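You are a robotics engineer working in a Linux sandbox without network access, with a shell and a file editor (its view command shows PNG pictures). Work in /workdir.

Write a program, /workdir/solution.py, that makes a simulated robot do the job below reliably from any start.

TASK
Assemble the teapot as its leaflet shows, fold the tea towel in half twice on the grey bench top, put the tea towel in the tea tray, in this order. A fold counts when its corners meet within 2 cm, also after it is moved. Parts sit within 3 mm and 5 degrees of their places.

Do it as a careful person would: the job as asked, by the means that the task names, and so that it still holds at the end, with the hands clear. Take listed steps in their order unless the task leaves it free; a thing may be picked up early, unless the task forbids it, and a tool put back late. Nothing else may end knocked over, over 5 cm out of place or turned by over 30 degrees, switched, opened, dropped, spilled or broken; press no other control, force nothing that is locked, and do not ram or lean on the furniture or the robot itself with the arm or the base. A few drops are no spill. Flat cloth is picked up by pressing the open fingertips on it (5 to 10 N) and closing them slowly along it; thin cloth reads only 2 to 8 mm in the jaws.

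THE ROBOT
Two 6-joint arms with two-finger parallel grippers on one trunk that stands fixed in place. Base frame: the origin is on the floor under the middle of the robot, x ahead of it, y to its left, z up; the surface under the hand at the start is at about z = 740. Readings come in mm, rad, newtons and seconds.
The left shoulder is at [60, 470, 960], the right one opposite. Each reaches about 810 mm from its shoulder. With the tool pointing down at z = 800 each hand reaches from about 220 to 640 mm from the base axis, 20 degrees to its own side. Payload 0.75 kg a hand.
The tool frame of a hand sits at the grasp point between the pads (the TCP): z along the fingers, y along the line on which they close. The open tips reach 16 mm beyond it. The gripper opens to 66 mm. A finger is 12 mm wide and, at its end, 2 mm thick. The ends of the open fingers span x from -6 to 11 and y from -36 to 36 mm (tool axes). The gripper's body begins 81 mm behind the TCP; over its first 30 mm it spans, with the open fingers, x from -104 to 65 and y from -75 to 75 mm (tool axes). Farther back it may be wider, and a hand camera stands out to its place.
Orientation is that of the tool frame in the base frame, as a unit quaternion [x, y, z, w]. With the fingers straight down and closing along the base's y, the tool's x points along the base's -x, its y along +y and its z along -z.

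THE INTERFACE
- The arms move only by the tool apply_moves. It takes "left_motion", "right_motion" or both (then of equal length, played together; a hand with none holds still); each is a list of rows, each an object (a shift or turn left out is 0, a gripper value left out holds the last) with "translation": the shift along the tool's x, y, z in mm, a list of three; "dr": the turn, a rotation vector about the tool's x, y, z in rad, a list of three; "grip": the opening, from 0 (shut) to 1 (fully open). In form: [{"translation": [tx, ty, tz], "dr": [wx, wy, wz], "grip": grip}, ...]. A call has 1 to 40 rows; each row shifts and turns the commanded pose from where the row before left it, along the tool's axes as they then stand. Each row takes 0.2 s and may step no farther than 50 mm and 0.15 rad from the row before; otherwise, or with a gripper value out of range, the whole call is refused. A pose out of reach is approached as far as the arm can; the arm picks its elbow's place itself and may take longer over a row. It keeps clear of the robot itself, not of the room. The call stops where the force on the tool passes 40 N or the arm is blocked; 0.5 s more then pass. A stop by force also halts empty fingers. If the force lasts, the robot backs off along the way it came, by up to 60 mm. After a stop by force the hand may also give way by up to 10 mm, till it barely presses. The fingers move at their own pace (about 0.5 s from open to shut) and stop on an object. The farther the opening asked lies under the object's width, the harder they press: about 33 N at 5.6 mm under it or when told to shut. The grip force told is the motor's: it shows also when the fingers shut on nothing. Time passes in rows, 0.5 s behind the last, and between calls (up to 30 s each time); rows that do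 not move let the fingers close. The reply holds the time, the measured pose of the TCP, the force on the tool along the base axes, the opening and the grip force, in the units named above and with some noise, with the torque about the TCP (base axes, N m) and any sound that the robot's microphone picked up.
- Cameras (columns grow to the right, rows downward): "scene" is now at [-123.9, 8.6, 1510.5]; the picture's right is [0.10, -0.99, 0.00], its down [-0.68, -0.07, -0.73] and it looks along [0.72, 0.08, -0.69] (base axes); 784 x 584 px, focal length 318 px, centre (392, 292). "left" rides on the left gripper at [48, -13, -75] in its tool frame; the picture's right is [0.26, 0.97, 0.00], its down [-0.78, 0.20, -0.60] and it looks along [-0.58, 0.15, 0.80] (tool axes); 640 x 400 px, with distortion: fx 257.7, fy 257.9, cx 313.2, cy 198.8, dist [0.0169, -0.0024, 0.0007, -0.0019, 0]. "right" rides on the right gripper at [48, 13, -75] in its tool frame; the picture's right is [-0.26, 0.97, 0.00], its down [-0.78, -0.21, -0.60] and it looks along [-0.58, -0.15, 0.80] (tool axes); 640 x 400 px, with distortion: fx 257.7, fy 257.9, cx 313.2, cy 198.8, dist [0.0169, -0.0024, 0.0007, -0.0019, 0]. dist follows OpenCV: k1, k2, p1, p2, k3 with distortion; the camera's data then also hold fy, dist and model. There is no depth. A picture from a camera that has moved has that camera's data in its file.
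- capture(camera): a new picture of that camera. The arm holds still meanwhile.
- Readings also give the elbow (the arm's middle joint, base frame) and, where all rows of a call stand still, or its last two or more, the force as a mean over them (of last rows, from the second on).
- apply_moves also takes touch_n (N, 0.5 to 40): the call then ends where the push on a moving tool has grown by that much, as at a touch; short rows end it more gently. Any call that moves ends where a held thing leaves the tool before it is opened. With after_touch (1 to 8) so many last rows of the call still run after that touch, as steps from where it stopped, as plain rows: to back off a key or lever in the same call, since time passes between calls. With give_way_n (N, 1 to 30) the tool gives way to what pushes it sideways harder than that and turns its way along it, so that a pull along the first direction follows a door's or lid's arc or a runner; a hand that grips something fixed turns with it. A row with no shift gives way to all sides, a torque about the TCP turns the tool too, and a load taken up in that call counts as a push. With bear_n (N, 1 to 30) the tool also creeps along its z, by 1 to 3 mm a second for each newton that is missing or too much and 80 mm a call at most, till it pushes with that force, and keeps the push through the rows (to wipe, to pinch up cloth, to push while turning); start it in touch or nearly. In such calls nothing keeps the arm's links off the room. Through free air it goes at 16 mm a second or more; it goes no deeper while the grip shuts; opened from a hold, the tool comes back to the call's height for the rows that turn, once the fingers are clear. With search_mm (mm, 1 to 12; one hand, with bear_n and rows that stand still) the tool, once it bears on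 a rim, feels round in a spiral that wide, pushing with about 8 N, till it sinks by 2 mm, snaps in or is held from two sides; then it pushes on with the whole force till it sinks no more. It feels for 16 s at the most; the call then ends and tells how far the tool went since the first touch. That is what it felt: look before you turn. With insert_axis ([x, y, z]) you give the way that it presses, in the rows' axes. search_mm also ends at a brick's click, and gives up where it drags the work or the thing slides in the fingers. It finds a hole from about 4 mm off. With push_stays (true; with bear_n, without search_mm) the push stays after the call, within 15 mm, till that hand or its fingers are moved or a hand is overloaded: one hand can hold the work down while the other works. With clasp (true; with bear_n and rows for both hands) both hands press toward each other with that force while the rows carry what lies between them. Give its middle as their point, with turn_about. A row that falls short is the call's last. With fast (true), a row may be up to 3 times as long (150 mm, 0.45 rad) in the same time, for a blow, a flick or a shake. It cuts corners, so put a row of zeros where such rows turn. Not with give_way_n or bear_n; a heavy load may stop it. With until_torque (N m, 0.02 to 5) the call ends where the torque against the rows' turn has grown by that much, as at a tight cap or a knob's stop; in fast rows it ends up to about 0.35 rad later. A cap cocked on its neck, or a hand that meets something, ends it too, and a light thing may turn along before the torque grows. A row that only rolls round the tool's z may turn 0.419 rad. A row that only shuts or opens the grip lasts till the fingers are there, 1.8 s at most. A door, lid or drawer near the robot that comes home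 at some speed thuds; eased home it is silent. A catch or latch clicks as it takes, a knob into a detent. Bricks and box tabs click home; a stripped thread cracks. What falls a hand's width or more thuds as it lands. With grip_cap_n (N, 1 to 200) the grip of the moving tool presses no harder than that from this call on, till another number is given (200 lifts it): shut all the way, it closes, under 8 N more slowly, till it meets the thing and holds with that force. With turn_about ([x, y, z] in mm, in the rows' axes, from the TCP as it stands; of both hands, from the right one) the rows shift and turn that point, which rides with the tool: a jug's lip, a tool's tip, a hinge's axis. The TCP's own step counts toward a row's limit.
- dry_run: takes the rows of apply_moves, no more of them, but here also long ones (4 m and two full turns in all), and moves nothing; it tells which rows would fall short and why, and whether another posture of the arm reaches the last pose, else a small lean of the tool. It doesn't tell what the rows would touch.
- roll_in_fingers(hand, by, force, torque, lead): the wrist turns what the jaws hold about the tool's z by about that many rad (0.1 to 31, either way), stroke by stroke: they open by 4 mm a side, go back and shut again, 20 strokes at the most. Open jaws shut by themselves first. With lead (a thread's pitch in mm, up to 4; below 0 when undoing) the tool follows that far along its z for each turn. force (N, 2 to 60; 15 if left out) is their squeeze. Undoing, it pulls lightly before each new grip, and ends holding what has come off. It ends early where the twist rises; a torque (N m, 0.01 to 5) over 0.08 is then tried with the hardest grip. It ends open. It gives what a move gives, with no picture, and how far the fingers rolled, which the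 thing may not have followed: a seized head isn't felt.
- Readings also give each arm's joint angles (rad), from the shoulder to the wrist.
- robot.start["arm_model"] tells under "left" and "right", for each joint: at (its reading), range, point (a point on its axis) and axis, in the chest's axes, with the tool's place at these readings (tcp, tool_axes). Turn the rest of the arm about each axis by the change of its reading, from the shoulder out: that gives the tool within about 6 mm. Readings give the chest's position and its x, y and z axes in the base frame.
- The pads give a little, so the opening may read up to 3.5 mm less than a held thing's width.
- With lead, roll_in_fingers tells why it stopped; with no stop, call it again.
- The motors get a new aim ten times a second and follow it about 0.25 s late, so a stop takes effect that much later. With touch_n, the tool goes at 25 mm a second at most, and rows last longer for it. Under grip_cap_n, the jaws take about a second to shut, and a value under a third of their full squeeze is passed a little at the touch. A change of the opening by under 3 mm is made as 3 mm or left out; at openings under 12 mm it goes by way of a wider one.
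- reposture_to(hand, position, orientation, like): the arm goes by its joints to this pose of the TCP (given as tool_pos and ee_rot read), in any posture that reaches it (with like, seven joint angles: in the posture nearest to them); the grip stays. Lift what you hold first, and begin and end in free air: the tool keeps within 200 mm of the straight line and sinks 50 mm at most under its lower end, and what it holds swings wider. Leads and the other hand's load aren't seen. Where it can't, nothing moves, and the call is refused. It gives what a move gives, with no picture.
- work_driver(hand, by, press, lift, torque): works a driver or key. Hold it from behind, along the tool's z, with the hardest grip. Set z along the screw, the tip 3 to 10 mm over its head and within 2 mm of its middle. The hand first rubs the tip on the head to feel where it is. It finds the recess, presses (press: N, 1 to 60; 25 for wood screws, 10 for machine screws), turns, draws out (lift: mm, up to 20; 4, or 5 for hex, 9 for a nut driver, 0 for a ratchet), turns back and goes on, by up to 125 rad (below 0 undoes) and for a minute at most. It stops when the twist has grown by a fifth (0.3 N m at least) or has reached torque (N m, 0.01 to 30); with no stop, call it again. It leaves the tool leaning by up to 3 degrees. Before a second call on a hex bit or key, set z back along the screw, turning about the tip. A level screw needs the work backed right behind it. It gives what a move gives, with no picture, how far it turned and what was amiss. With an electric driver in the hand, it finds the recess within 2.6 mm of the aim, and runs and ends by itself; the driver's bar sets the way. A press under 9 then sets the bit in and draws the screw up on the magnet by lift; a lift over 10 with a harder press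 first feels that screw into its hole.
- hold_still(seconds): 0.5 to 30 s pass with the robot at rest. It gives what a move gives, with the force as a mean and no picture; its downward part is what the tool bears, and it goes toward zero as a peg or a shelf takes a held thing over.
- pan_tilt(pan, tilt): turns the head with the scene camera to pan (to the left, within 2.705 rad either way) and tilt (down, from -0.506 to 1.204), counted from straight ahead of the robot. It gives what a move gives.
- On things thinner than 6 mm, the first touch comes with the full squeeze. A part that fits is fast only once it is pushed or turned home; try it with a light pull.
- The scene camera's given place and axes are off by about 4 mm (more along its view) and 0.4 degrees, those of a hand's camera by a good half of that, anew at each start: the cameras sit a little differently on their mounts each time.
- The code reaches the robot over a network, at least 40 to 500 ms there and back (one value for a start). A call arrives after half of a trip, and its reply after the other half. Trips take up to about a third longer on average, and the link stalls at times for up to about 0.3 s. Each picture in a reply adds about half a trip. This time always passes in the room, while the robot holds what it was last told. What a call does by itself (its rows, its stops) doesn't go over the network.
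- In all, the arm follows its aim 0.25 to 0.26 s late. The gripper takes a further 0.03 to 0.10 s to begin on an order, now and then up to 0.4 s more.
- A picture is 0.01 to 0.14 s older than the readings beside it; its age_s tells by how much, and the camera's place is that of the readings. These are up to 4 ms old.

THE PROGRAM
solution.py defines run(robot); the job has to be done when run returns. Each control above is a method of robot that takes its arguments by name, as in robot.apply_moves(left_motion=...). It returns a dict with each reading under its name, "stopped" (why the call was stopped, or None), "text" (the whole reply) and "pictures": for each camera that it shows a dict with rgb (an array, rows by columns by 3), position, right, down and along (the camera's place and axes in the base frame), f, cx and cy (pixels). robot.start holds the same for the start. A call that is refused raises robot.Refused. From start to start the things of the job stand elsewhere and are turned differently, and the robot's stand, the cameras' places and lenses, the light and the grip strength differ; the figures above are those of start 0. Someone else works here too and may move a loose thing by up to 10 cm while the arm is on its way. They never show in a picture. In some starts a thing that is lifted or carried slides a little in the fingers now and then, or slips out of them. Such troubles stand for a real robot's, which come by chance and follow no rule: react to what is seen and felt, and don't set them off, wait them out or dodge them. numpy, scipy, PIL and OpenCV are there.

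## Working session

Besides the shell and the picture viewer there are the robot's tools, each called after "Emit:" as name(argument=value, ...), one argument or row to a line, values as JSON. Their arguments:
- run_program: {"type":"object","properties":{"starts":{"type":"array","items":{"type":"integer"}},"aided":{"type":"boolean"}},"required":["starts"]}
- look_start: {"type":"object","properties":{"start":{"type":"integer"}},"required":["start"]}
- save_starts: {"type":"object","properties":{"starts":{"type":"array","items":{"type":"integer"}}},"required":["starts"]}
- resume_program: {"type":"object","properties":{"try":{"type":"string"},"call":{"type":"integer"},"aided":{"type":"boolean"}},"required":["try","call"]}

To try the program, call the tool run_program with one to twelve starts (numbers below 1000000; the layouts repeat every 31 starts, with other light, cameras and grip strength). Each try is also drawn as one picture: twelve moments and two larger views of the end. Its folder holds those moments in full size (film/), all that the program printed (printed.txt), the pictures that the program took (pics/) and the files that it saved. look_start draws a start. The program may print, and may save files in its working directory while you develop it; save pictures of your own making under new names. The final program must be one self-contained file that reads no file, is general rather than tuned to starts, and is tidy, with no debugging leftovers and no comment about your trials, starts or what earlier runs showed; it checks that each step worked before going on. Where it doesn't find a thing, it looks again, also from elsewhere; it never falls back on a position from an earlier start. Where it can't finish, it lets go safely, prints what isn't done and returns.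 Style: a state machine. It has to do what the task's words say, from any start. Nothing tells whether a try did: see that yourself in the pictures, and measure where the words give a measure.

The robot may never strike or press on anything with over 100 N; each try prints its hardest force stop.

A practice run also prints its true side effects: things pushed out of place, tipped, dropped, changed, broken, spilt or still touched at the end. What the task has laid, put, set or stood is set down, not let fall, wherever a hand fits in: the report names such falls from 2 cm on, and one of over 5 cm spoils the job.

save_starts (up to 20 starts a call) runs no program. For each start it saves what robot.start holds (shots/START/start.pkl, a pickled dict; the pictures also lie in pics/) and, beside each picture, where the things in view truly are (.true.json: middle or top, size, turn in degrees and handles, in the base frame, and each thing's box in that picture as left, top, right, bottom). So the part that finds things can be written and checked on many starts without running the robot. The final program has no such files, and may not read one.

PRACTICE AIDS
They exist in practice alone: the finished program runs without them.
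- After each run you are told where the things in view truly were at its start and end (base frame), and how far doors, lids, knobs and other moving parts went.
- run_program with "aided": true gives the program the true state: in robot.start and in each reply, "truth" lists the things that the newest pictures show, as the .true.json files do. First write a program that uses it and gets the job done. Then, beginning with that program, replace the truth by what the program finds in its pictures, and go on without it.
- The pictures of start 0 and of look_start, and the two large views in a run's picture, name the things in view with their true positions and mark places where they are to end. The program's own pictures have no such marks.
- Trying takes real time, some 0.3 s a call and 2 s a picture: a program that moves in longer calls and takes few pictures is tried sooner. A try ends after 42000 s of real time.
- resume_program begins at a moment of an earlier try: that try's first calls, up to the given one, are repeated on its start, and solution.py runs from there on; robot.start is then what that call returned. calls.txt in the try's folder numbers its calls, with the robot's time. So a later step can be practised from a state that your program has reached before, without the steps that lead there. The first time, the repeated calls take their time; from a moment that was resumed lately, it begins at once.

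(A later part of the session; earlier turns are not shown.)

```bash
cd /workdir && cmp solution.py dev/final_128.py && echo same && wc solution.py && python dev/lint.py; awk 'length>120' solution.py; grep -n -i "dbg\|truth\|open(" solution.py | head; ls | head -30; ls runs 2>/dev/null | tail -20; cat dev/ends.py
```

```text
same
  2280  13946 115938 solution.py
undefined set()
once []
attrs set()
build.py
dev
log.txt
pics
runs
shots
solution.py
src
start0
tab.py
116_start1082
116_start1083
127_start1076
127_start2054
127_start2067
127_start2085
127_start2133
127_start2171
128_start1084
128_start1085
128_start1086
128_start1087
128_start1088
128_start1089
128_start1090
128_start1091
128_start1092
128_start1093
128_start1094
128_start1095
import sys,glob,json,cv2,numpy as np
# ends.py out run... : the last scene pictures of each run, cropped round the towel
rows=[]
for d in sys.argv[2:]:
    fs=sorted(glob.glob(f'runs/{d}/pics/*_scene.png'))[-5:-1];r=[]
    for f in fs:
        im=cv2.imread(f);b,g,rr=im.astype(int).transpose(2,0,1)
        m=((rr>1.9*g)&(rr>110)).astype(np.uint8);m[:150]=0;m[420:]=0
        n,l,st,c=cv2.connectedComponentsWithStats(cv2.morphologyEx(m,cv2.MORPH_CLOSE,np.ones((15,15))));k=1+st[1:,4].argmax();x,y=c[k]
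        t=cv2.resize(cv2.getRectSubPix(im,(120,110),(x,y)),(360,330),interpolation=cv2.INTER_LANCZOS4)
        cv2.putText(t,d[-4:]+' '+f[-13:-4],(5,15),0,0.5,(0,255,255),1);r.append(t)
    rows.append(np.hstack(r))
cv2.imwrite(sys.argv[1],np.vstack(rows))
```

```bash
cd /workdir && ls runs/128_start1084 runs/128_start1084/film && python -c "
import cv2,glob
for f in sorted(glob.glob('runs/128_start1084/film/*'))[-3:]+glob.glob('runs/128_start1084/*.png'): print(f,cv2.imread(f).shape)"; for i in $(seq 1084 1095); do echo "== $i"; cat runs/128_start$i/printed.txt | cut -c1-200; done
```

```text
runs/128_start1084:
calls.txt
film
film.png
pics
printed.txt
solution.py

runs/128_start1084/film:
00_0s.png
01_51s.png
02_110s.png
03_159s.png
04_230s.png
05_308s.png
06_486s.png
07_668s.png
08_785s.png
09_894s.png
10_1042s.png
11_1093s.png
runs/128_start1084/film/09_894s.png (400, 640, 3)
runs/128_start1084/film/10_1042s.png (400, 640, 3)
runs/128_start1084/film/11_1093s.png (400, 640, 3)
runs/128_start1084/film.png (1000, 1280, 3)
== 1084
go_to_part: the lid is not where it was
All done.
== 1085
All done.
== 1086
All done.
== 1087
All done.
== 1088
seat_part: stopped in row 6 (left hand): the held thing left the tool; the commanded pose is now the measured one
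All done.
== 1089
seat_part: stopped in row 6 (left hand): the held thing left the tool; the commanded pose is now the measured one
hand_over: stopped in row 30 (right hand): the held thing left the tool; the commanded pose is now the measured one
All done.
== 1090
All done.
== 1091
pick_part: the tealight is not in the fingers
All done.
== 1092
All done.
== 1093
All done.
== 1094
survey: the tea towel, the tea tray or the leaflet is not to be seen
survey: the tea towel, the tea tray or the leaflet is not to be seen
survey: the tea towel, the tea tray or the leaflet is not to be seen
survey: the tea towel, the tea tray or the leaflet is not to be seen
survey: the tea towel, the tea tray or the leaflet is not to be seen
survey: the tea towel, the tea tray or the leaflet is not to be seen
survey: the tea towel, the tea tray or the leaflet is not to be seen
survey: the tea towel, the tea tray or the leaflet is not to be seen
Not done: assemble the teapot; fold the tea towel; fold it again; put it in the tea tray
== 1095
All done.
```

```bash
cd /workdir && python dev/ends.py /tmp/m1.png 128_start1084 128_start1085 128_start1086 128_start1087 && python dev/ends.py /tmp/m2.png 128_start1088 128_start1089 128_start1090 128_start1091 && python dev/ends.py /tmp/m3.png 128_start1092 128_start1093 128_start1095; echo ok
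```

```text
ok
```

View /tmp/m1.png

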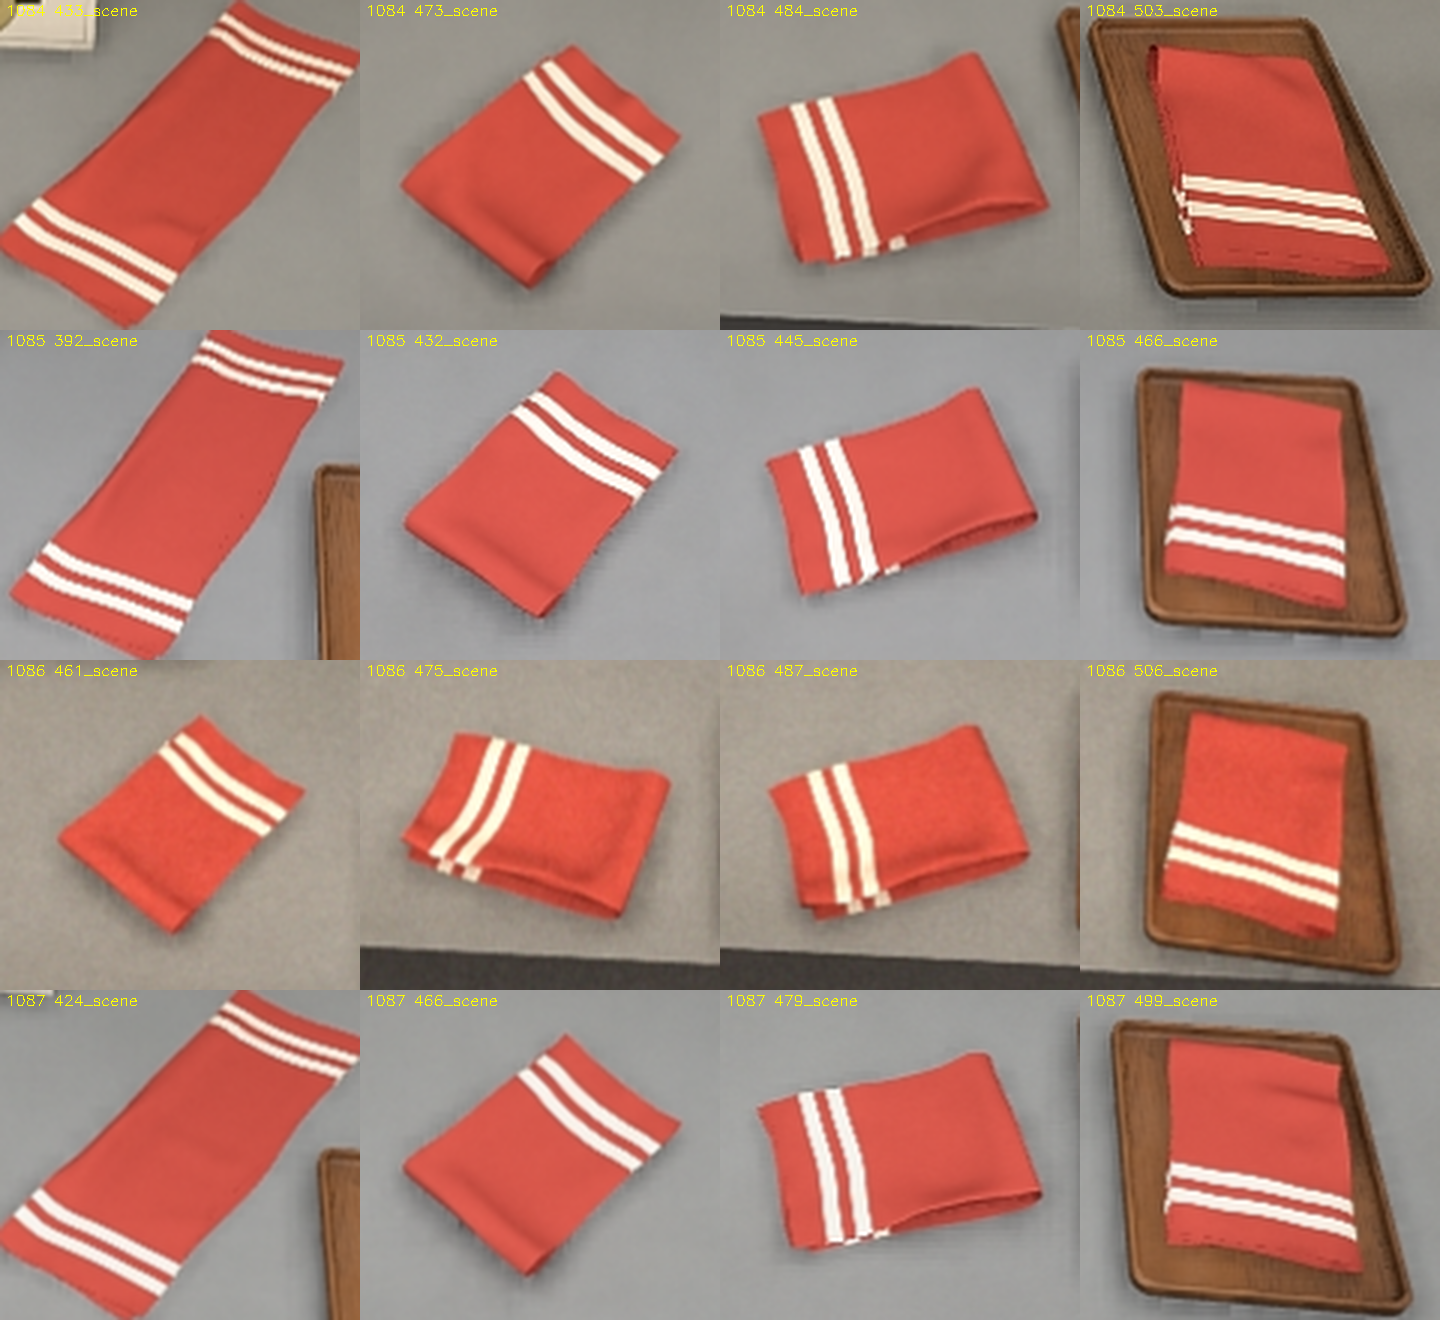

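View /tmp/m2.png

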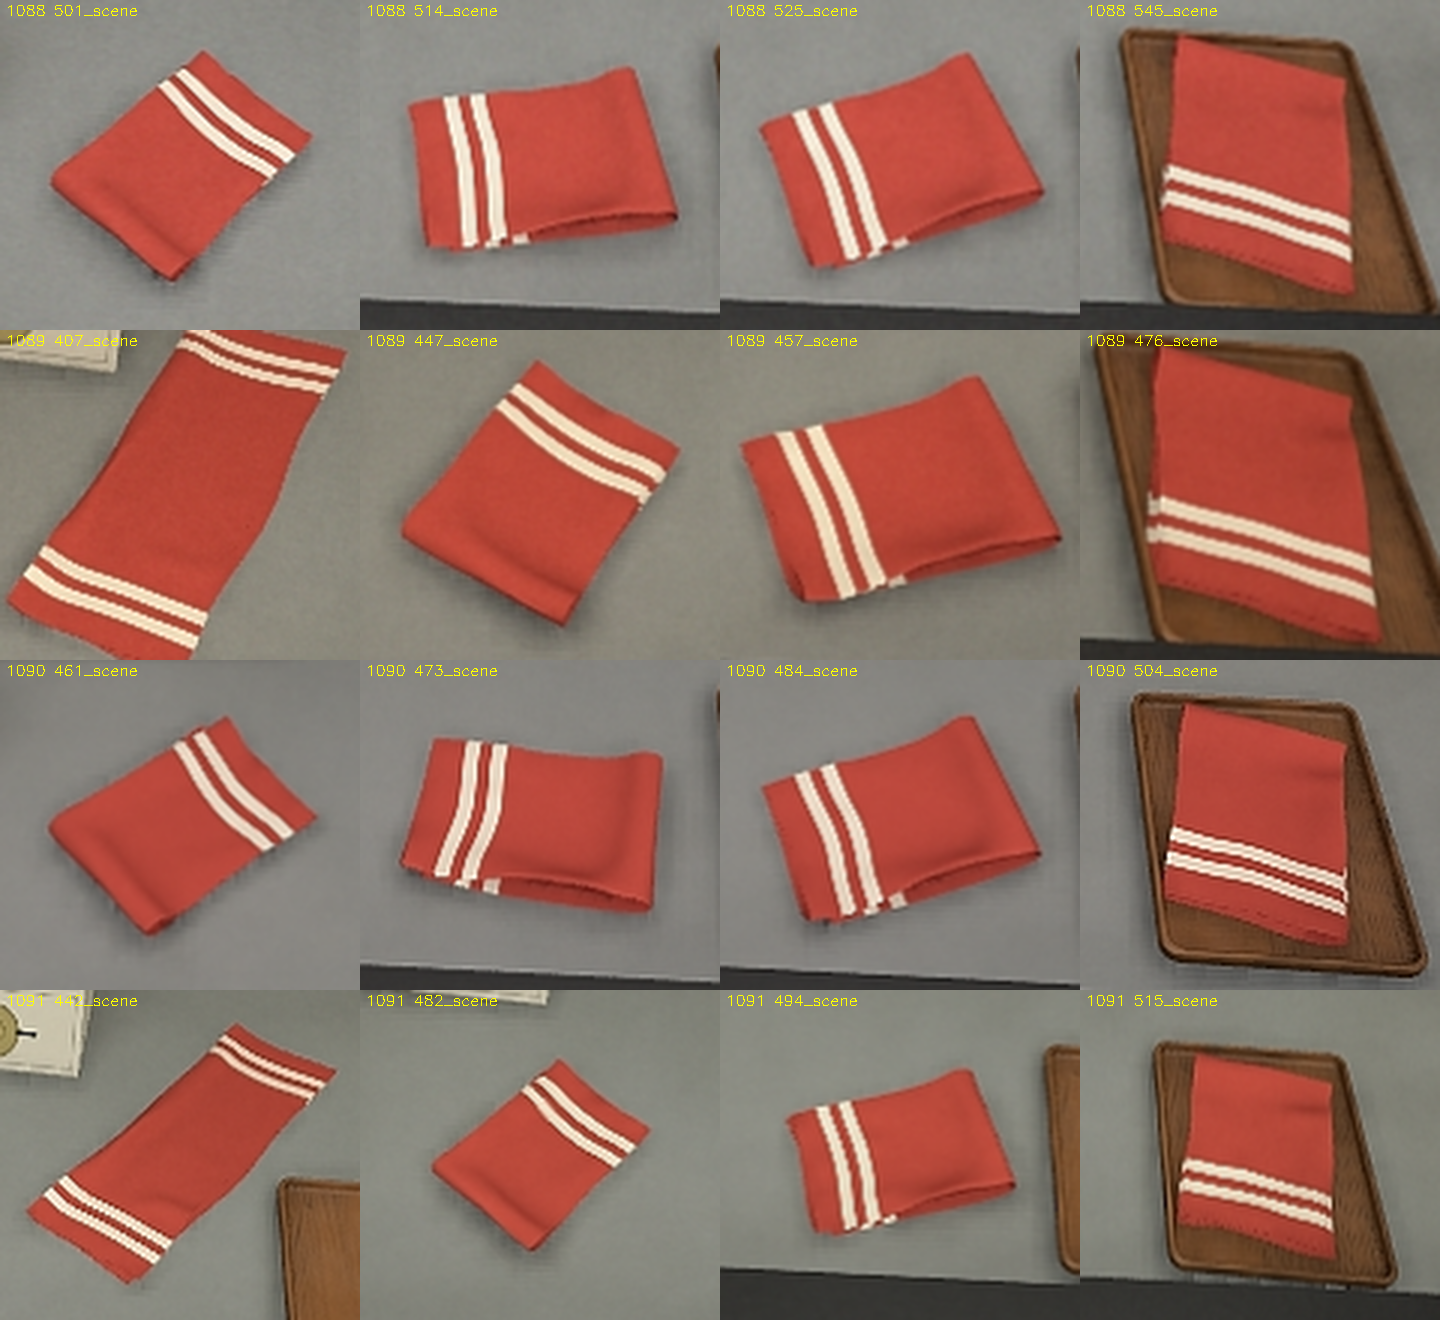

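View /tmp/m3.png

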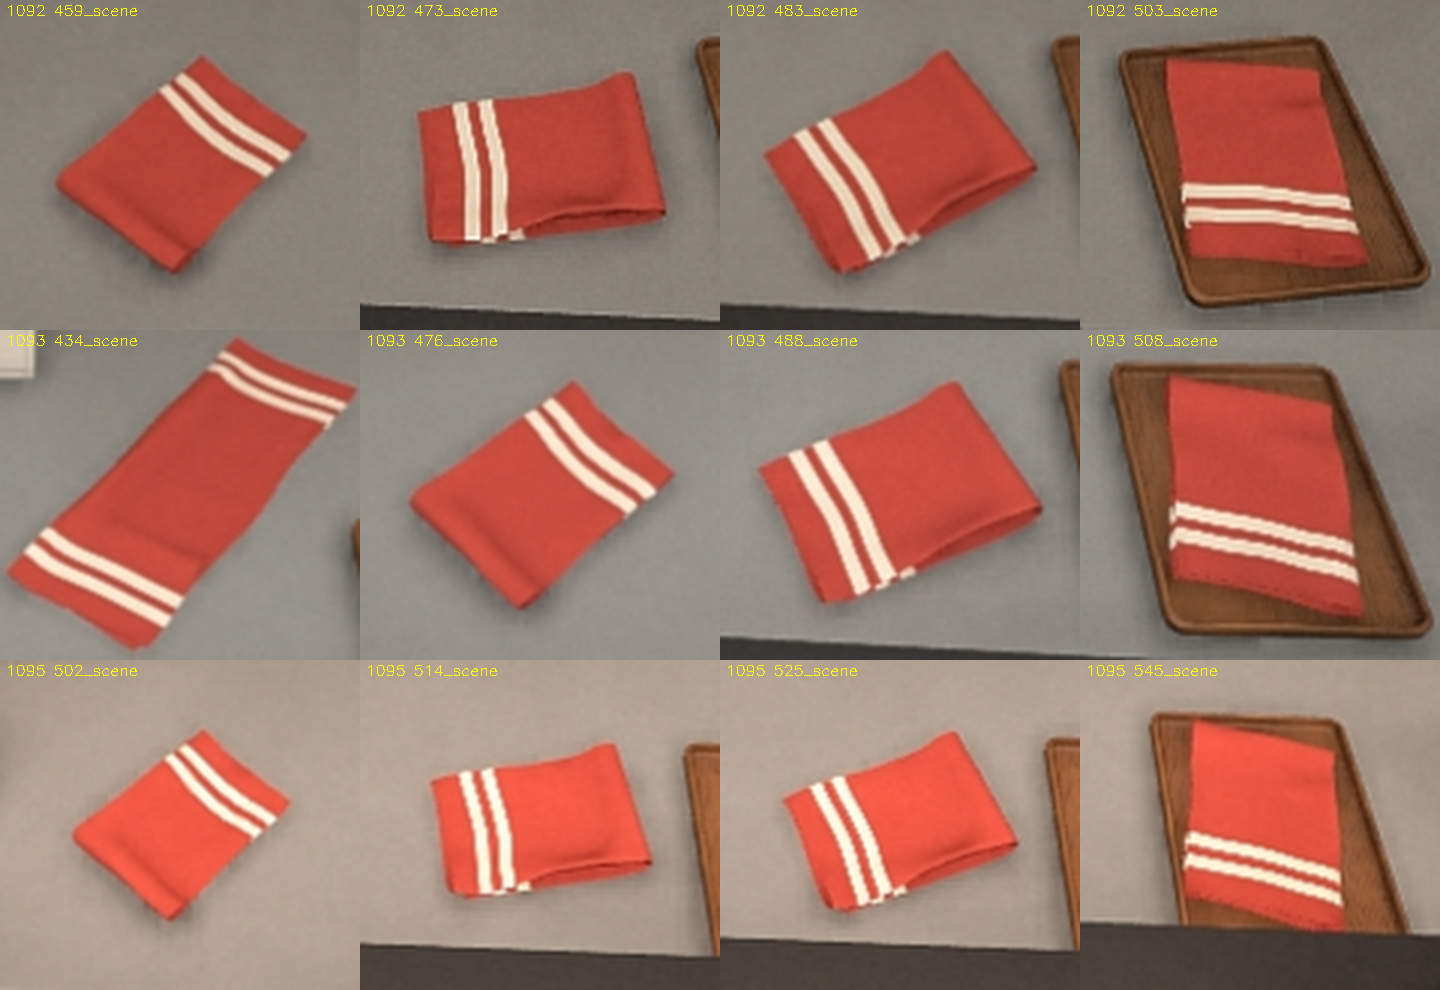

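View /workdir/runs/128_start1089/film.png

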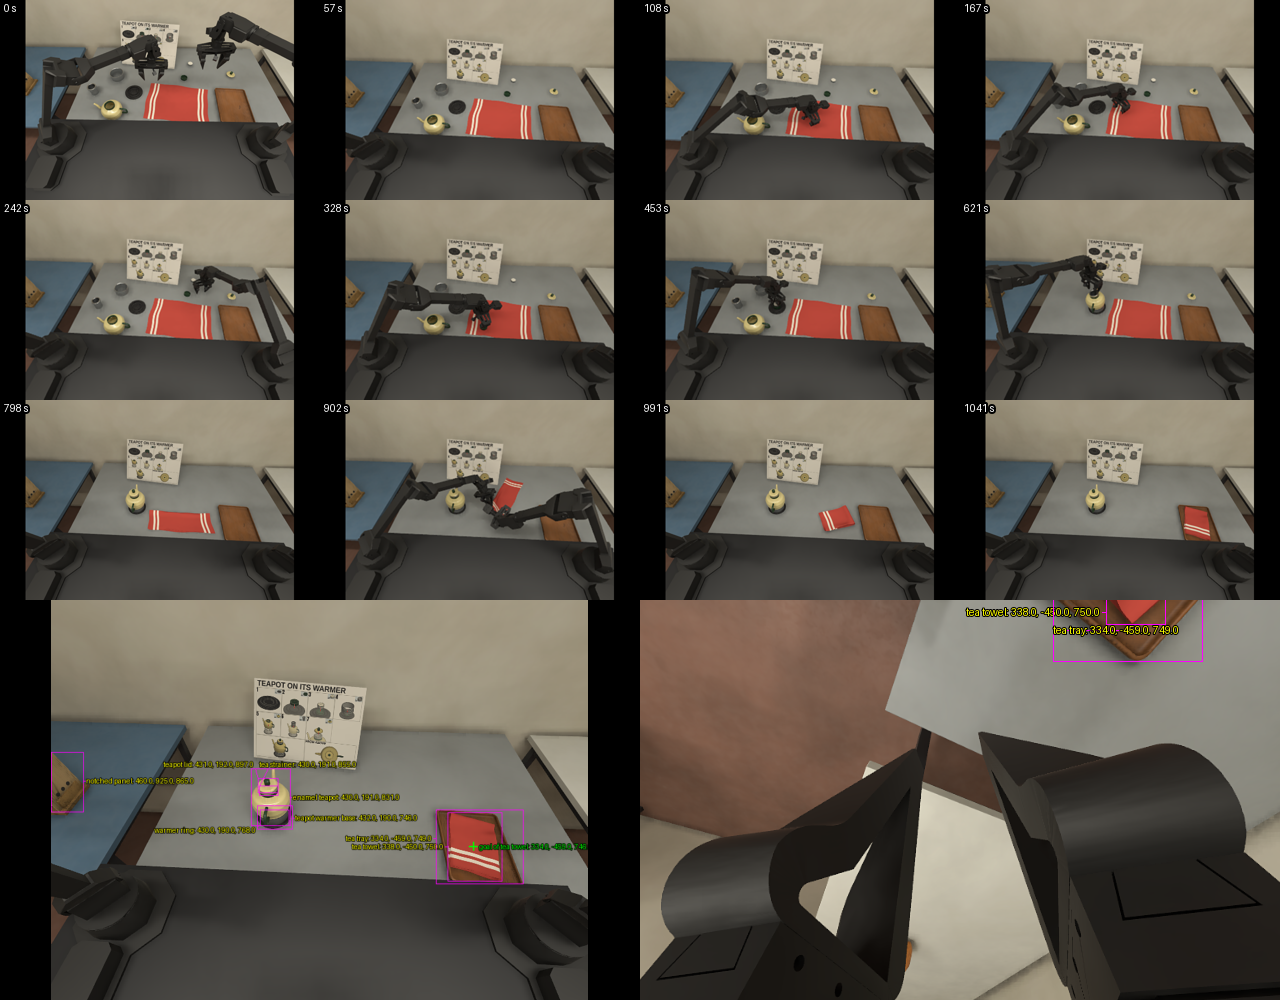

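```bash
cd /workdir && sed -n 1,560p solution.py
```

```text
"""Assemble the teapot, fold the tea towel twice and lay it in the tea tray.

The robot first finds everything with its cameras and calibrates both arms on what it sees and touches.
Job, at the end of this file, is the state machine; the sections before it hold what its states use.
Lengths are in mm and angles in rad, in the robot's base frame unless said otherwise.
"""
from collections import namedtuple
from contextlib import suppress
from functools import partial
from itertools import product, takewhile

import cv2
import numpy as np
from scipy.optimize import least_squares
from scipy.spatial import cKDTree
from scipy.spatial.transform import Rotation

DEG = np.pi / 180
BENCH = 740.0
UP = np.array([0.0, 0.0, 1.0])


class StepFailed(Exception):
    """A step did not come out as it should."""


def rot(vector):
    return Rotation.from_rotvec(vector).as_matrix()


def rot_y(angle):
    c, s = np.cos(angle), np.sin(angle)
    return np.array([[c, 0, s], [0, 1, 0], [-s, 0, c]])


def rot_z(angle):
    c, s = np.cos(angle), np.sin(angle)
    return np.array([[c, -s, 0], [s, c, 0], [0, 0, 1]])


def rotvec(matrix):
    return Rotation.from_matrix(matrix).as_rotvec()


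def length(vector):
    return np.linalg.norm(vector, axis=-1)


def unit(vector):
    return vector / (length(vector)[..., None] + 1e-12)


def at_height(point, z):
    return np.array([point[0], point[1], z], float)


def bearing(vector):
    return np.arctan2(vector[1], vector[0])


def direction(angle):
    return np.array([np.cos(angle), np.sin(angle), 0.0])


def wrap(angle, period=2 * np.pi):
    return (angle + period / 2) % period - period / 2


# ---------------------------------------------------------------- arms

UPPER_ARM, FOREARM, HAND = 305.85, 300.0, 199.7
MAX_OPENING = 66.0
FINGERTIP = np.array([3.5, 0.0, 16.0])
TOOL_DOWN = np.diag([-1.0, 1.0, -1.0])
CAMERA_MOUNT = {"left": ([47.72, -12.53, -76.33], [-0.5437, -0.4186, 1.2640]),
                "right": ([48.93, 12.48, -74.88], [-0.4482, -0.5821, 1.7588])}


class Arm:
    """Kinematics, calibration and friction state of one arm. A pose is (point, axes)."""

    def __init__(self, side):
        self.side = side
        self.sign = 1 if side == "left" else -1
        self.shoulder = self.given_shoulder = np.array([60.0, 470.0 * self.sign, 960.0])
        self.rest = np.array([230.0, 660.0 * self.sign, 1060.0])     # out of the scene camera's way
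        self.stand = np.eye(3)      # how the arm is tilted on its shoulder
        self.mount = (np.array(CAMERA_MOUNT[side][0]), rot(CAMERA_MOUNT[side][1]))
        self.joints = np.zeros(6)   # as the motors read them
        self.offset = np.zeros(6)   # true angle minus reading
        self.slack = np.zeros(6)    # where each aim stands in its friction band, -1 to 1
        self.trend = np.zeros(6)    # which way each joint was last sent, -1 to 1
        self.opening = MAX_OPENING
        self.force = np.zeros(3)

    def chain(self, q):
        """Elbow, wrist, TCP and tool axes at the joint angles q."""
        upper = self.stand @ rot_z(q[0]) @ rot_y(q[1])
        fore = upper @ rot_y(q[2])
        axes = fore @ rot_z(q[3]) @ rot_y(q[4]) @ rot_z(q[5])
        elbow = self.shoulder + UPPER_ARM * upper[:, 2]
        wrist = elbow + FOREARM * fore[:, 2]
        return elbow, wrist, wrist + HAND * axes[:, 2], axes

    def forward(self, q):
        return self.chain(q)[2:]

    def inverse(self, pose):
        """The joint angles for a pose; toward one that is too far, the elbow still stays a little bent."""
        return self.angles((pose[0] - self.shoulder) @ self.stand, self.stand.T @ pose[1], 20 * DEG)

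    @staticmethod
    def angles(point, axes, least_bend=0.0):
        """The joint angles for a pose given in the shoulder's frame."""
        wrist = point - HAND * axes[:, 2]
        cosine = (wrist @ wrist - UPPER_ARM ** 2 - FOREARM ** 2) / (2 * UPPER_ARM * FOREARM)
        elbow = np.arccos(np.clip(cosine, -1, np.cos(least_bend)))
        waist = bearing(wrist)
        shoulder = (np.arctan2(length(wrist[:2]), wrist[2])
                    - np.arctan2(FOREARM * np.sin(elbow), UPPER_ARM + FOREARM * np.cos(elbow)))
        rest = (rot_z(waist) @ rot_y(shoulder + elbow)).T @ axes
        twist = wrap(np.arctan2(rest[1, 2], rest[0, 2]), np.pi)
        rest = rot_z(-twist) @ rest
        return np.array([waist, shoulder, elbow, twist,
                         np.arctan2(rest[0, 2], rest[2, 2]), np.arctan2(rest[1, 0], rest[1, 1])])

    def cramped(self, pose):
        """Whether the hand comes near the arm's own foot or the wrist nearly straight."""
        return length((pose[0] - self.shoulder)[:2]) < 165 or self.inverse(pose)[4] < 6 * DEG

    def reaches(self, pose, margin=2.0):
        """Whether the pose keeps clear of the joints' ends and of a straight elbow or wrist."""
        q = self.inverse(pose) / DEG
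        return (q[1] < 81.3 - margin and 27 < q[2] < 158 and abs(q[3]) < 87 - 6 * margin
                and 5 + 3 * margin < q[4] < 125 - 5 * margin and abs(q[5]) < 166 and not self.cramped(pose))

    @property
    def pose(self):
        return self.forward(self.joints + self.offset)

    @property
    def parked(self):
        return length(self.pose[0] - self.rest) < 30

    def facing(self, point, lean=0.0, roll=0.0):
        """Tool axes pointing down at a point, leaning away from the shoulder."""
        return rot_z(bearing(point - self.shoulder)) @ rot_y(-lean) @ rot_z(roll) @ TOOL_DOWN

    @staticmethod
    def friction(q):
        """Sag under gravity and half the width of the friction band, for each joint."""
        fore, hand = np.sin(q[1] + q[2]), np.sin(q[1] + q[2] + q[4])
        load = np.sin(q[1]) + 0.76 * fore + 0.19 * hand
        sag = np.array([0, 14.2 * load, 9.2 * fore, 0, 5.2 * hand, 0])
        band = np.array([2.2, 4.3 + 6.6 * abs(load), 5.5, 2.1, 2.6, 2.1])
        return sag / 1000, band / 1000

    def aim(self, q, slack):
        sag, band = self.friction(q)
        return q - sag + slack * band

    def aims(self, path):
        """Joint aims that take the tool along the path, beginning with the present aim."""
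        q, goals = self.joints, [self.inverse(pose) - self.offset for pose in path]
        slack = np.where((goals[0] - q) * self.trend > 0, self.trend, self.slack)
        aims = [self.aim(q, slack)]
        for index, goal in enumerate(goals):
            ahead = np.clip(slack + (goal - q) / 0.0005, -1, 1)
            if index == 0:
                aims.append(self.aim(q, slack + 0.8 * (ahead - slack)))
            q, slack = goal, ahead
            aims.append(self.aim(q, slack))
        self.trend = slack
        return np.array(aims)

    def read(self, reply, aim=None):
        """Take in the readings, and work out where the last aim stands in the friction band."""
        side = self.side
        axes = Rotation.from_quat(reply[side + "_ee_rot"]).as_matrix()
        self.joints = self.angles(reply[side + "_tool_pos"] - self.given_shoulder, axes)
        self.opening = reply[side + "_gripper_width"]
        self.force = np.array(reply[side + "_ft_force"])
        if aim is not None:
            sag, band = self.friction(self.joints)
            self.slack = np.clip((aim - self.joints + sag) / band, -1, 1)

    def line(self, goal, step=30.0, start=None, count=None):
        """Poses along a straight line; the hand turns the way that its wrist allows."""
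        point, axes = start = start or self.pose
        change = self.inverse(goal) - self.inverse(start)
        yaw = rotvec(goal[1] @ axes.T)[2]
        yaw += 2 * np.pi * np.round((change[0] - change[5] - yaw) / (2 * np.pi))
        rest = rotvec(rot_z(-yaw) @ goal[1] @ axes.T)
        turn = abs(yaw) + length(rest)
        count = count or int(np.ceil(max(length(goal[0] - point) / step, turn / min(0.12, step / 150), 1)))
        return [(point + (goal[0] - point) * t, rot_z(yaw * t) @ rot(rest * t) @ axes)
                for t in np.arange(1, count + 1) / count]

    def sweep(self, goal, count):
        """Poses on the way to the goal with each joint turning evenly."""
        return [self.forward(q) for q in np.linspace(self.inverse(self.pose), self.inverse(goal), count + 1)[1:]]


def tips_of(pose):
    return pose[0] + pose[1] @ FINGERTIP


def tips_at(point, axes):
    return point - axes @ FINGERTIP, axes


def raised(pose, height):
    return pose[0] + height * UP, pose[1]


def withdrawn(pose, distance):
    return pose[0] - distance * pose[1][:, 2], pose[1]


def in_step(ways):
    """Each arm's poses, regrouped as goals that hold one pose for every arm."""
    return [dict(zip(ways, poses)) for poses in zip(*ways.values())]


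def rows_between(poses):
    return [{"translation": (a[1].T @ (b[0] - a[0])).tolist(), "dr": rotvec(a[1].T @ b[1]).tolist()}
            for a, b in zip(poses, poses[1:])]


class Rig:
    """The robot's motions, in true poses."""

    def __init__(self, robot):
        self.robot = robot
        self.left, self.right = self.arms = Arm("left"), Arm("right")
        for arm in self.arms:
            arm.read(robot.start)

    def play(self, rows, aims=None, **options):
        """One call of apply_moves; aims are the joint aims at which its rows end."""
        reply = self.robot.apply_moves(**{arm.side + "_motion": rows[arm] for arm in rows}, **options)
        stopped = reply["stopped"]
        for arm in self.arms:
            arm.read(reply, (aims or {}).get(arm))
            if stopped and arm in rows:
                arm.read(reply, arm.joints)
                arm.trend = arm.slack
        if stopped:
            raise StepFailed(stopped)

    def follow(self, paths, opening=None):
        """Move the arms together along paths of equal length, with the jaws going evenly to an opening if given."""
        aims = {arm: arm.aims(path) for arm, path in paths.items()}
        parts = 1
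        for arm in aims:
            rows = rows_between([arm.forward(q) for q in aims[arm]])
            parts = np.maximum(parts, [max(length(np.array(row["translation"])) / 46,
                                           length(np.array(row["dr"])) / 0.14) for row in rows])
        rows = {}
        for arm, coarse in aims.items():
            fine = [coarse[0]]
            for a, b, n in zip(coarse, coarse[1:], np.ceil(parts).astype(int)):
                fine += [a + (b - a) * (k + 1) / n for k in range(n)]
            aims[arm] = fine[1:] + fine[-1:] * 2
            rows[arm] = rows_between([arm.forward(q) for q in fine]) + [{}, {}]
            if opening:
                for row, gap in zip(rows[arm], np.linspace(arm.opening, opening, len(fine))[1:]):
                    row["grip"] = gap / MAX_OPENING
        for first in range(0, len(rows[arm]), 40):
            batch = slice(first, first + 40)
            self.play({arm: rows[arm][batch] for arm in rows}, {arm: aims[arm][batch][-1] for arm in rows})

    def move(self, arm, *poses, step=30.0, **options):
        """Move one arm in straight lines through the poses."""
        path = [arm.pose]
        for pose in poses:
            path += arm.line(pose, step, path[-1])
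        self.follow({arm: path[1:]}, **options)

    def together(self, *goals, step=30.0):
        """Move the arms in step through the goals, each of which holds a pose for every arm."""
        paths = {arm: [arm.pose] for arm in goals[0]}
        for goal in goals:
            count = max(len(arm.line(goal[arm], step, path[-1])) for arm, path in paths.items())
            for arm, path in paths.items():
                path += arm.line(goal[arm], start=path[-1], count=count)
        self.follow({arm: path[1:] for arm, path in paths.items()})

    def shift(self, arm, by, **options):
        point, axes = arm.pose
        self.move(arm, (point + by, axes), **options)

    def settle(self, arm, pose, tolerance=1.0, step=15.0):
        """Move to the pose and correct until the readings agree with it."""
        for _ in range(5):
            if length(arm.pose[0] - pose[0]) < tolerance:
                break
            self.move(arm, pose, step=step)
            if arm.pose[0][2] > pose[0][2] + 4 and arm.force[2] > 7:
                self.shift(arm, 15 * UP, step=3)
                raise StepFailed(f"the {arm.side} hand has come down on something")

    def press(self, arms, force):
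        """Sink in short steps until each hand pushes down with this force; the arms are stiffer close in."""
        for _ in range(14):
            steps = {arm: -UP * max(length((arm.pose[0] - arm.shoulder)[:2]) / 280, 1.2)
                     for arm in arms if arm.force[2] < force}
            if not steps:
                return
            self.play({arm: [{"translation": (step @ arm.pose[1]).tolist()}, {}, {}] for arm, step in steps.items()})
        raise StepFailed("the fingers found nothing to press on")

    def stroke(self, shifts, openings):
        """Shift each hand evenly while its jaws go through these openings."""
        self.play({arm: [{"translation": (shift @ arm.pose[1] / len(openings)).tolist(), "grip": opening / MAX_OPENING}
                         for opening in openings] + [{}, {}] for arm, shift in shifts.items()})

    def grip(self, arms, *openings, **options):
        """Take the jaws through these openings, in mm."""
        rows = [{"grip": float(np.clip(opening / MAX_OPENING, 0, 1))} for opening in openings] + [{}]
        self.play({arm: rows for arm in arms}, **options)


# ---------------------------------------------------------------- pictures

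# Turns the logarithms of red, green and blue into a colour: lightness, red over green, and green over blue.
TO_COLOUR = np.float32([[1 / 3, 1, 0], [1 / 3, -1, 1], [1 / 3, 0, -1]])
# A finger's edges as the hand camera sees them, and its hull; y counts outward from its pad.
FINGER_EDGES = np.array([[[7.3, 0.0, 15.6], [1.3, -0.1, 15.5]],
                         [[-1.8, 0.2, 12.5], [-22.26, 5.91, -43.5]],
                         [[9.44, 2.83, 13.5], [15.83, 16.83, -18.5]]])
FINGER_HULLS = [np.array([[9.3, 0, 15.6], [-0.7, 0, 15.6], [9.3, 2.5, 15.6], [-28, 7, -58], [19, 24, -35],
                          [5, 34, -62]]),
                np.array([[19, 8, -31], [21, 23, -33], [17, 34, -35], [8, 44, -46], [-25, 60, -66], [-25, 20, -66]])]


def on_fingers(points, opening):
    """Points of one finger, placed on both in the tool frame."""
    return [(points + [0, opening / 2, 0]) * [1, sign, 1] for sign in (1, -1)]


class View:
    """A picture with the pose of its camera; a hand's picture follows that arm's calibration."""

    def __init__(self, picture, arm=None, joints=None):
        self.rgb = picture["rgb"]
        self.focal = np.array([picture["f"], picture.get("fy", picture["f"])])
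        self.centre = np.array([picture["cx"], picture["cy"]])
        self.distortion = np.array(picture.get("dist", np.zeros(5)), float)
        self.arm = arm
        hidden = np.pad(np.zeros(np.subtract(self.rgb.shape[:2], 2), np.uint8), 1, constant_values=1)
        if arm:
            self.joints = arm.joints if joints is None else joints
            self.follow_arm()
            for hull in FINGER_HULLS:
                for points in on_fingers(hull, arm.opening):
                    pixels = self.lens((points - arm.mount[0]) @ arm.mount[1]).astype(np.int32)
                    cv2.fillConvexPoly(hidden, cv2.convexHull(pixels), 1)
        else:
            axes = np.column_stack([picture[key] for key in ("right", "down", "along")])
            self.given = np.array(picture["position"], float), rot(rotvec(axes))
            self.correct(np.zeros(6))
        self.clear = cv2.dilate(hidden, np.ones((9, 9))) == 0
        self.smooth = cv2.GaussianBlur(self.rgb.astype(np.float32) + 25, (0, 0), 0.7)
        self.tone = np.log(self.smooth)
        slope = cv2.Sobel(self.tone, -1, 1, 0) + 1j * cv2.Sobel(self.tone, -1, 0, 1)
        # The direction across the edges at each pixel, as a complex number with its angle doubled.
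        self.grain = (slope ** 2).sum(2) / ((abs(slope) ** 2).sum(2) + 0.05)
        # Colours are taken against that of the bare bench.
        bench = self.bench_tone()
        self.colour, self.headroom = (self.tone - bench) @ TO_COLOUR, np.log(255 + 25) - bench

    def follow_arm(self):
        point, axes = self.tool = self.arm.forward(self.joints + self.arm.offset)
        self.eye, self.axes = point + axes @ self.arm.mount[0], axes @ self.arm.mount[1]

    def correct(self, error):
        """Shift and turn the scene camera from its given pose, along its own axes."""
        point, axes = self.given
        self.error, self.eye, self.axes = error, point + axes @ error[:3], axes @ rot(error[3:])

    def lens(self, points):
        """Pixels of points given in the camera's frame."""
        k1, k2, p1, p2, _ = self.distortion
        x, y = np.moveaxis(points[..., :2] / np.maximum(points[..., 2:], 1), -1, 0)
        r2 = np.minimum(x * x + y * y, 4)
        gain = 1 + k1 * r2 + k2 * r2 * r2 + np.clip(2 * p1 * y + 2 * p2 * x, -0.1, 0.1)
        return np.stack([x * gain + p2 * r2, y * gain + p1 * r2], -1) * self.focal + self.centre

    def project(self, points):
        return self.lens((points - self.eye) @ self.axes)

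    def cast(self, pixel, z):
        """The point at height z that a pixel shows."""
        ideal = cv2.undistortPoints(((pixel - self.centre) / self.focal).reshape(1, 1, 2), np.eye(3), self.distortion)
        ray = self.axes @ np.append(ideal, 1)
        return self.eye + ray * (z - self.eye[2]) / min(ray[2], -0.05)

    def sample(self, image, pixels):
        x, y = np.moveaxis(np.rint(pixels).astype(int), -1, 0)
        return image[np.clip(y, 0, image.shape[0] - 1), np.clip(x, 0, image.shape[1] - 1)]

    def colour_at(self, grid):
        return cv2.remap(self.colour, self.project(grid).astype(np.float32), None, cv2.INTER_LINEAR)

    def clipped(self, colour):
        """What is left of a colour in a picture that may be overexposed."""
        return colour - np.maximum(np.nan_to_num(colour) @ np.linalg.inv(TO_COLOUR) - self.headroom, 0) @ TO_COLOUR

    def shows(self, points):
        return self.sample(self.clear, self.project(points))

    def bench_tone(self):
        pixels = self.project(np.mgrid[260:880:10, -480:560:10, BENCH:BENCH + 1].reshape(3, -1).T)
        tones = self.sample(self.tone, pixels[self.sample(self.clear, pixels)])
        grey = tones[abs(tones[:, 0] - tones[:, 1] - 0.05) < 0.2]
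        return np.median(grey if len(grey) > 20 else self.tone[self.clear], axis=0)

    def nearest_edges(self, pixels, normals, reach):
        """How far along each normal the likeliest edge lies, and its weight from 0 to 1."""
        steps = np.arange(-reach - 1, reach + 1.01, 0.5)
        shades = 0
        for side in (-1, 0, 1):
            spots = (pixels + side * normals[:, ::-1] * [1, -1])[:, None] + normals[:, None] * steps[:, None]
            shades += cv2.remap(self.smooth, spots.astype(np.float32), None, cv2.INTER_CUBIC,
                                borderMode=cv2.BORDER_REPLICATE)
        slope = length((shades[:, 2:] - shades[:, :-2]) / shades.mean(1, keepdims=True))
        before, peak, after, steps = slope[:, :-2], slope[:, 1:-1], slope[:, 2:], steps[2:-2]
        merit = np.sqrt(peak) * ((peak >= before) & (peak > after)) * np.exp(-(steps / reach) ** 2)
        best = np.arange(len(pixels)), merit.argmax(1)
        fine = 0.25 * (after - before)[best] / ((2 * peak - before - after)[best] + 1e-9)
        return steps[best[1]] + np.clip(fine, -0.5, 0.5), np.minimum(peak[best] / 0.1, 1) * (merit[best] > 0)


def normals_of(pixels, ahead):
    return unit((ahead - pixels)[:, ::-1] * [1, -1])


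def calibrate_mount(arm, pictures):
    """Find where the camera sits on the hand from the fingers, which stay put in all its pictures."""
    view = View({**pictures[0], "rgb": np.mean([picture["rgb"] for picture in pictures], axis=0)}, arm)
    start, end = np.concatenate(on_fingers(FINGER_EDGES, arm.opening)).transpose(1, 0, 2)
    shares = np.linspace(0, 1, 14)[:, None, None]
    points, ahead = [(start + (end - start) * t).reshape(-1, 3) for t in (shares, shares + 0.01)]
    place, axes = arm.mount

    def mount(change):
        return place + 2 * change[:3], rot(0.25 * DEG * change[3:]) @ axes

    def project(spots, change):
        return view.lens((spots - mount(change)[0]) @ mount(change)[1])

    change = np.zeros(6)
    for reach in (22, 10, 4, 2):
        pixels = project(points, change)
        normals = normals_of(pixels, project(ahead, change))
        gaps, weights = view.nearest_edges(pixels, normals, reach)
        weights *= ((pixels > 3) & (pixels < np.array(view.rgb.shape[1::-1]) - 4)).all(1)
        change = least_squares(
            lambda c: np.append((((project(points, c) - pixels) * normals).sum(1) - gaps) * weights, 0.3 * c),
            change, loss="soft_l1", f_scale=0.15 * reach).x
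    arm.mount = mount(change)


# ---------------------------------------------------------------- the teapot's parts

class Part:
    """A round part, given by its section (radius, height) and recognised by outline and colour.

    creases: corners of the section that show as lines even where they are no silhouette.
    patches: circles (radius, height) on it, each with its colour against the bench.
    """

    def __init__(self, name, section, creases, patches):
        self.name, self.creases, self.patches = name, creases, patches
        self.section = np.array(section, float)
        self.radius, self.height = self.section.max(0)
        solid = np.zeros((420, 280), np.uint8)
        cv2.fillPoly(solid, [np.rint((self.section + [0, 2]) * 4).astype(np.int32)], 1)
        self.solid = cv2.erode(solid, np.ones((3, 3))) > 0

    def hides(self, points, eye):
        """Which of the points the part hides from the eye, all in its own frame."""
        rays = unit(eye - points)
        first = np.maximum(((UP * self.height / 2 - points) * rays).sum(1) - 70, 1.2)
        spots = points[:, None] + rays[:, None] * (first[:, None] + np.arange(140))[..., None]
        return self.solid[np.clip(spots[..., 2] * 4 + 8.5, 0, 419).astype(int),
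                          np.minimum(length(spots[..., :2]) * 4 + 0.5, 279).astype(int)].any(1)

    def outline(self, eye, step):
        """Points on the lines that show from the eye, and points just ahead of them on those lines."""
        far = length(eye[:2]) + 1e-6
        sides = np.roll(self.section, -1, 0) - self.section
        found = []
        for index, (r, z) in enumerate(self.section):
            (dr0, dz0), (dr, dz) = sides[index - 1], sides[index]
            if r == 0:
                continue
            angles = np.linspace(-np.pi, np.pi, int(2 * np.pi * r / step) + 4, endpoint=False)
            below, above = [b * (far * np.cos(angles) - r) > a * (eye[2] - z) for a, b in ((dr0, dz0), (dr, dz))]
            shown = (below != above) & (dr0 * dz > dz0 * dr) | below & above & (index in self.creases)
            found += [[(r, z, angle), (r, z, angle + 0.01)] for angle in angles[shown]]
            cosine = (r + dr / dz * (eye[2] - z)) / far if dz > 0 else 1
            count = int(np.hypot(dr, dz) / step + 0.5) if abs(cosine) < 0.95 else 0
            found += [[(r + dr * t, z + dz * t, sign * np.arccos(cosine)) for t in np.add(k, (0.5, 0.6)) / count]
                      for k in range(count) for sign in (1, -1)]
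        r, z, angle = np.array(found).T
        points, ahead = np.stack([r * np.cos(angle + bearing(eye)), r * np.sin(angle + bearing(eye)), z], -1)
        shown = ~self.hides(points, eye)
        return points[shown], ahead[shown]

    def swatches(self, eye):
        """Visible points on the patches, and their colours."""
        circle = np.array([direction(angle) for angle in np.arange(12) * 30 * DEG])
        points = np.concatenate([r * circle + z * UP for r, z, _ in self.patches])
        colours = np.repeat([colour for _, _, colour in self.patches], len(circle), axis=0)
        shown = ~self.hides(points, eye)
        return points[shown], colours[shown]


BLACK, WHITE, GREEN, CREAM = (-0.87, 0.02, 0.0), (0.38, 0.02, 0.04), (-0.83, -0.22, 0.19), (0.19, 0.07, 0.26)
STEEL = -0.35, np.nan, -0.01    # It mirrors the towel, so its redness tells nothing.
BASE = Part("warmer base",
            [(0, 0), (59.9, 0), (59.9, 4.5), (58.4, 6), (45, 6), (45, 11.5), (43.5, 13), (41, 13), (41, 6), (28, 6),
             (28, 11), (26, 11), (24.6, 9.5), (24.6, 6), (0, 6)],
            [6, 7, 10, 11], [(55, 6, BLACK), (34, 6, BLACK)])
DISH = Part("candle dish", [(0, 0), (23.9, 0), (23.9, 13), (21.1, 13), (19.6, 11.5), (19.6, 4), (0, 4)],
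            [2, 4, 5], [(22.5, 13, GREEN), (12, 4, GREEN)])
TEALIGHT = Part("tealight", [(0, 0), (19, 0), (18.5, 16), (0, 16)], [2], [(11, 16, WHITE)])
RING = Part("warmer ring", [(45.6, 1.5), (47, 0), (48.9, 0), (48.9, 45), (47.1, 45), (45.6, 43.5)],
            [3, 5], [(49, 22, STEEL), (45.5, 30, STEEL)])
TEAPOT = Part("teapot",
              [(0, 0), (45, 0), (45, 6), (51.4, 6), (60.3, 22.9), (61.4, 39.5), (60.8, 50.6), (53.2, 67.5),
               (40, 75.4), (28.9, 80.2), (28.9, 92), (25.9, 92), (25.9, 78.2), (50, 50), (40, 10), (0, 10)],
              [9], [(47, 71.5, CREAM), (57, 60, CREAM)])
STRAINER = Part("strainer",
                [(0, 0), (24.5, 0), (24.5, 55), (29, 55), (29, 65.9), (27.9, 67), (23.5, 67), (22, 65.4), (22, 3),
                 (0, 3)],
                [4, 7], [(24.5, 25, STEEL), (21.5, 50, BLACK), (29, 61, STEEL)])
LID = Part("lid",
           [(0, 0), (19, 0), (19, 8), (29.8, 8), (29.8, 10), (25.7, 14), (8.7, 14), (8.7, 28.6), (5.4, 32), (0, 32)],
           [6], [(20, 14, CREAM), (4, 32, GREEN)])
PARTS = [BASE, DISH, TEALIGHT, RING, TEAPOT, STRAINER, LID]
UPRIGHT = np.eye(3)
FALLEN = 85.3 * DEG     # the strainer's tilt when it lies on its side
GOOD_MATCH, FAIR_MATCH = 0.42, 0.27


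class Sighting:
    """A part's pose as one picture shows it. screens holds the poses of parts that may hide it."""

    def __init__(self, view, part, pose, screens=None):
        self.view, self.part, self.screens = view, part, screens or {}
        self.eye, self.camera_axes = view.eye, view.axes
        self.foot, self.axes = pose
        self.merit = self.share = 0.0

    @property
    def distance(self):
        return length(self.view.eye - self.foot)
```

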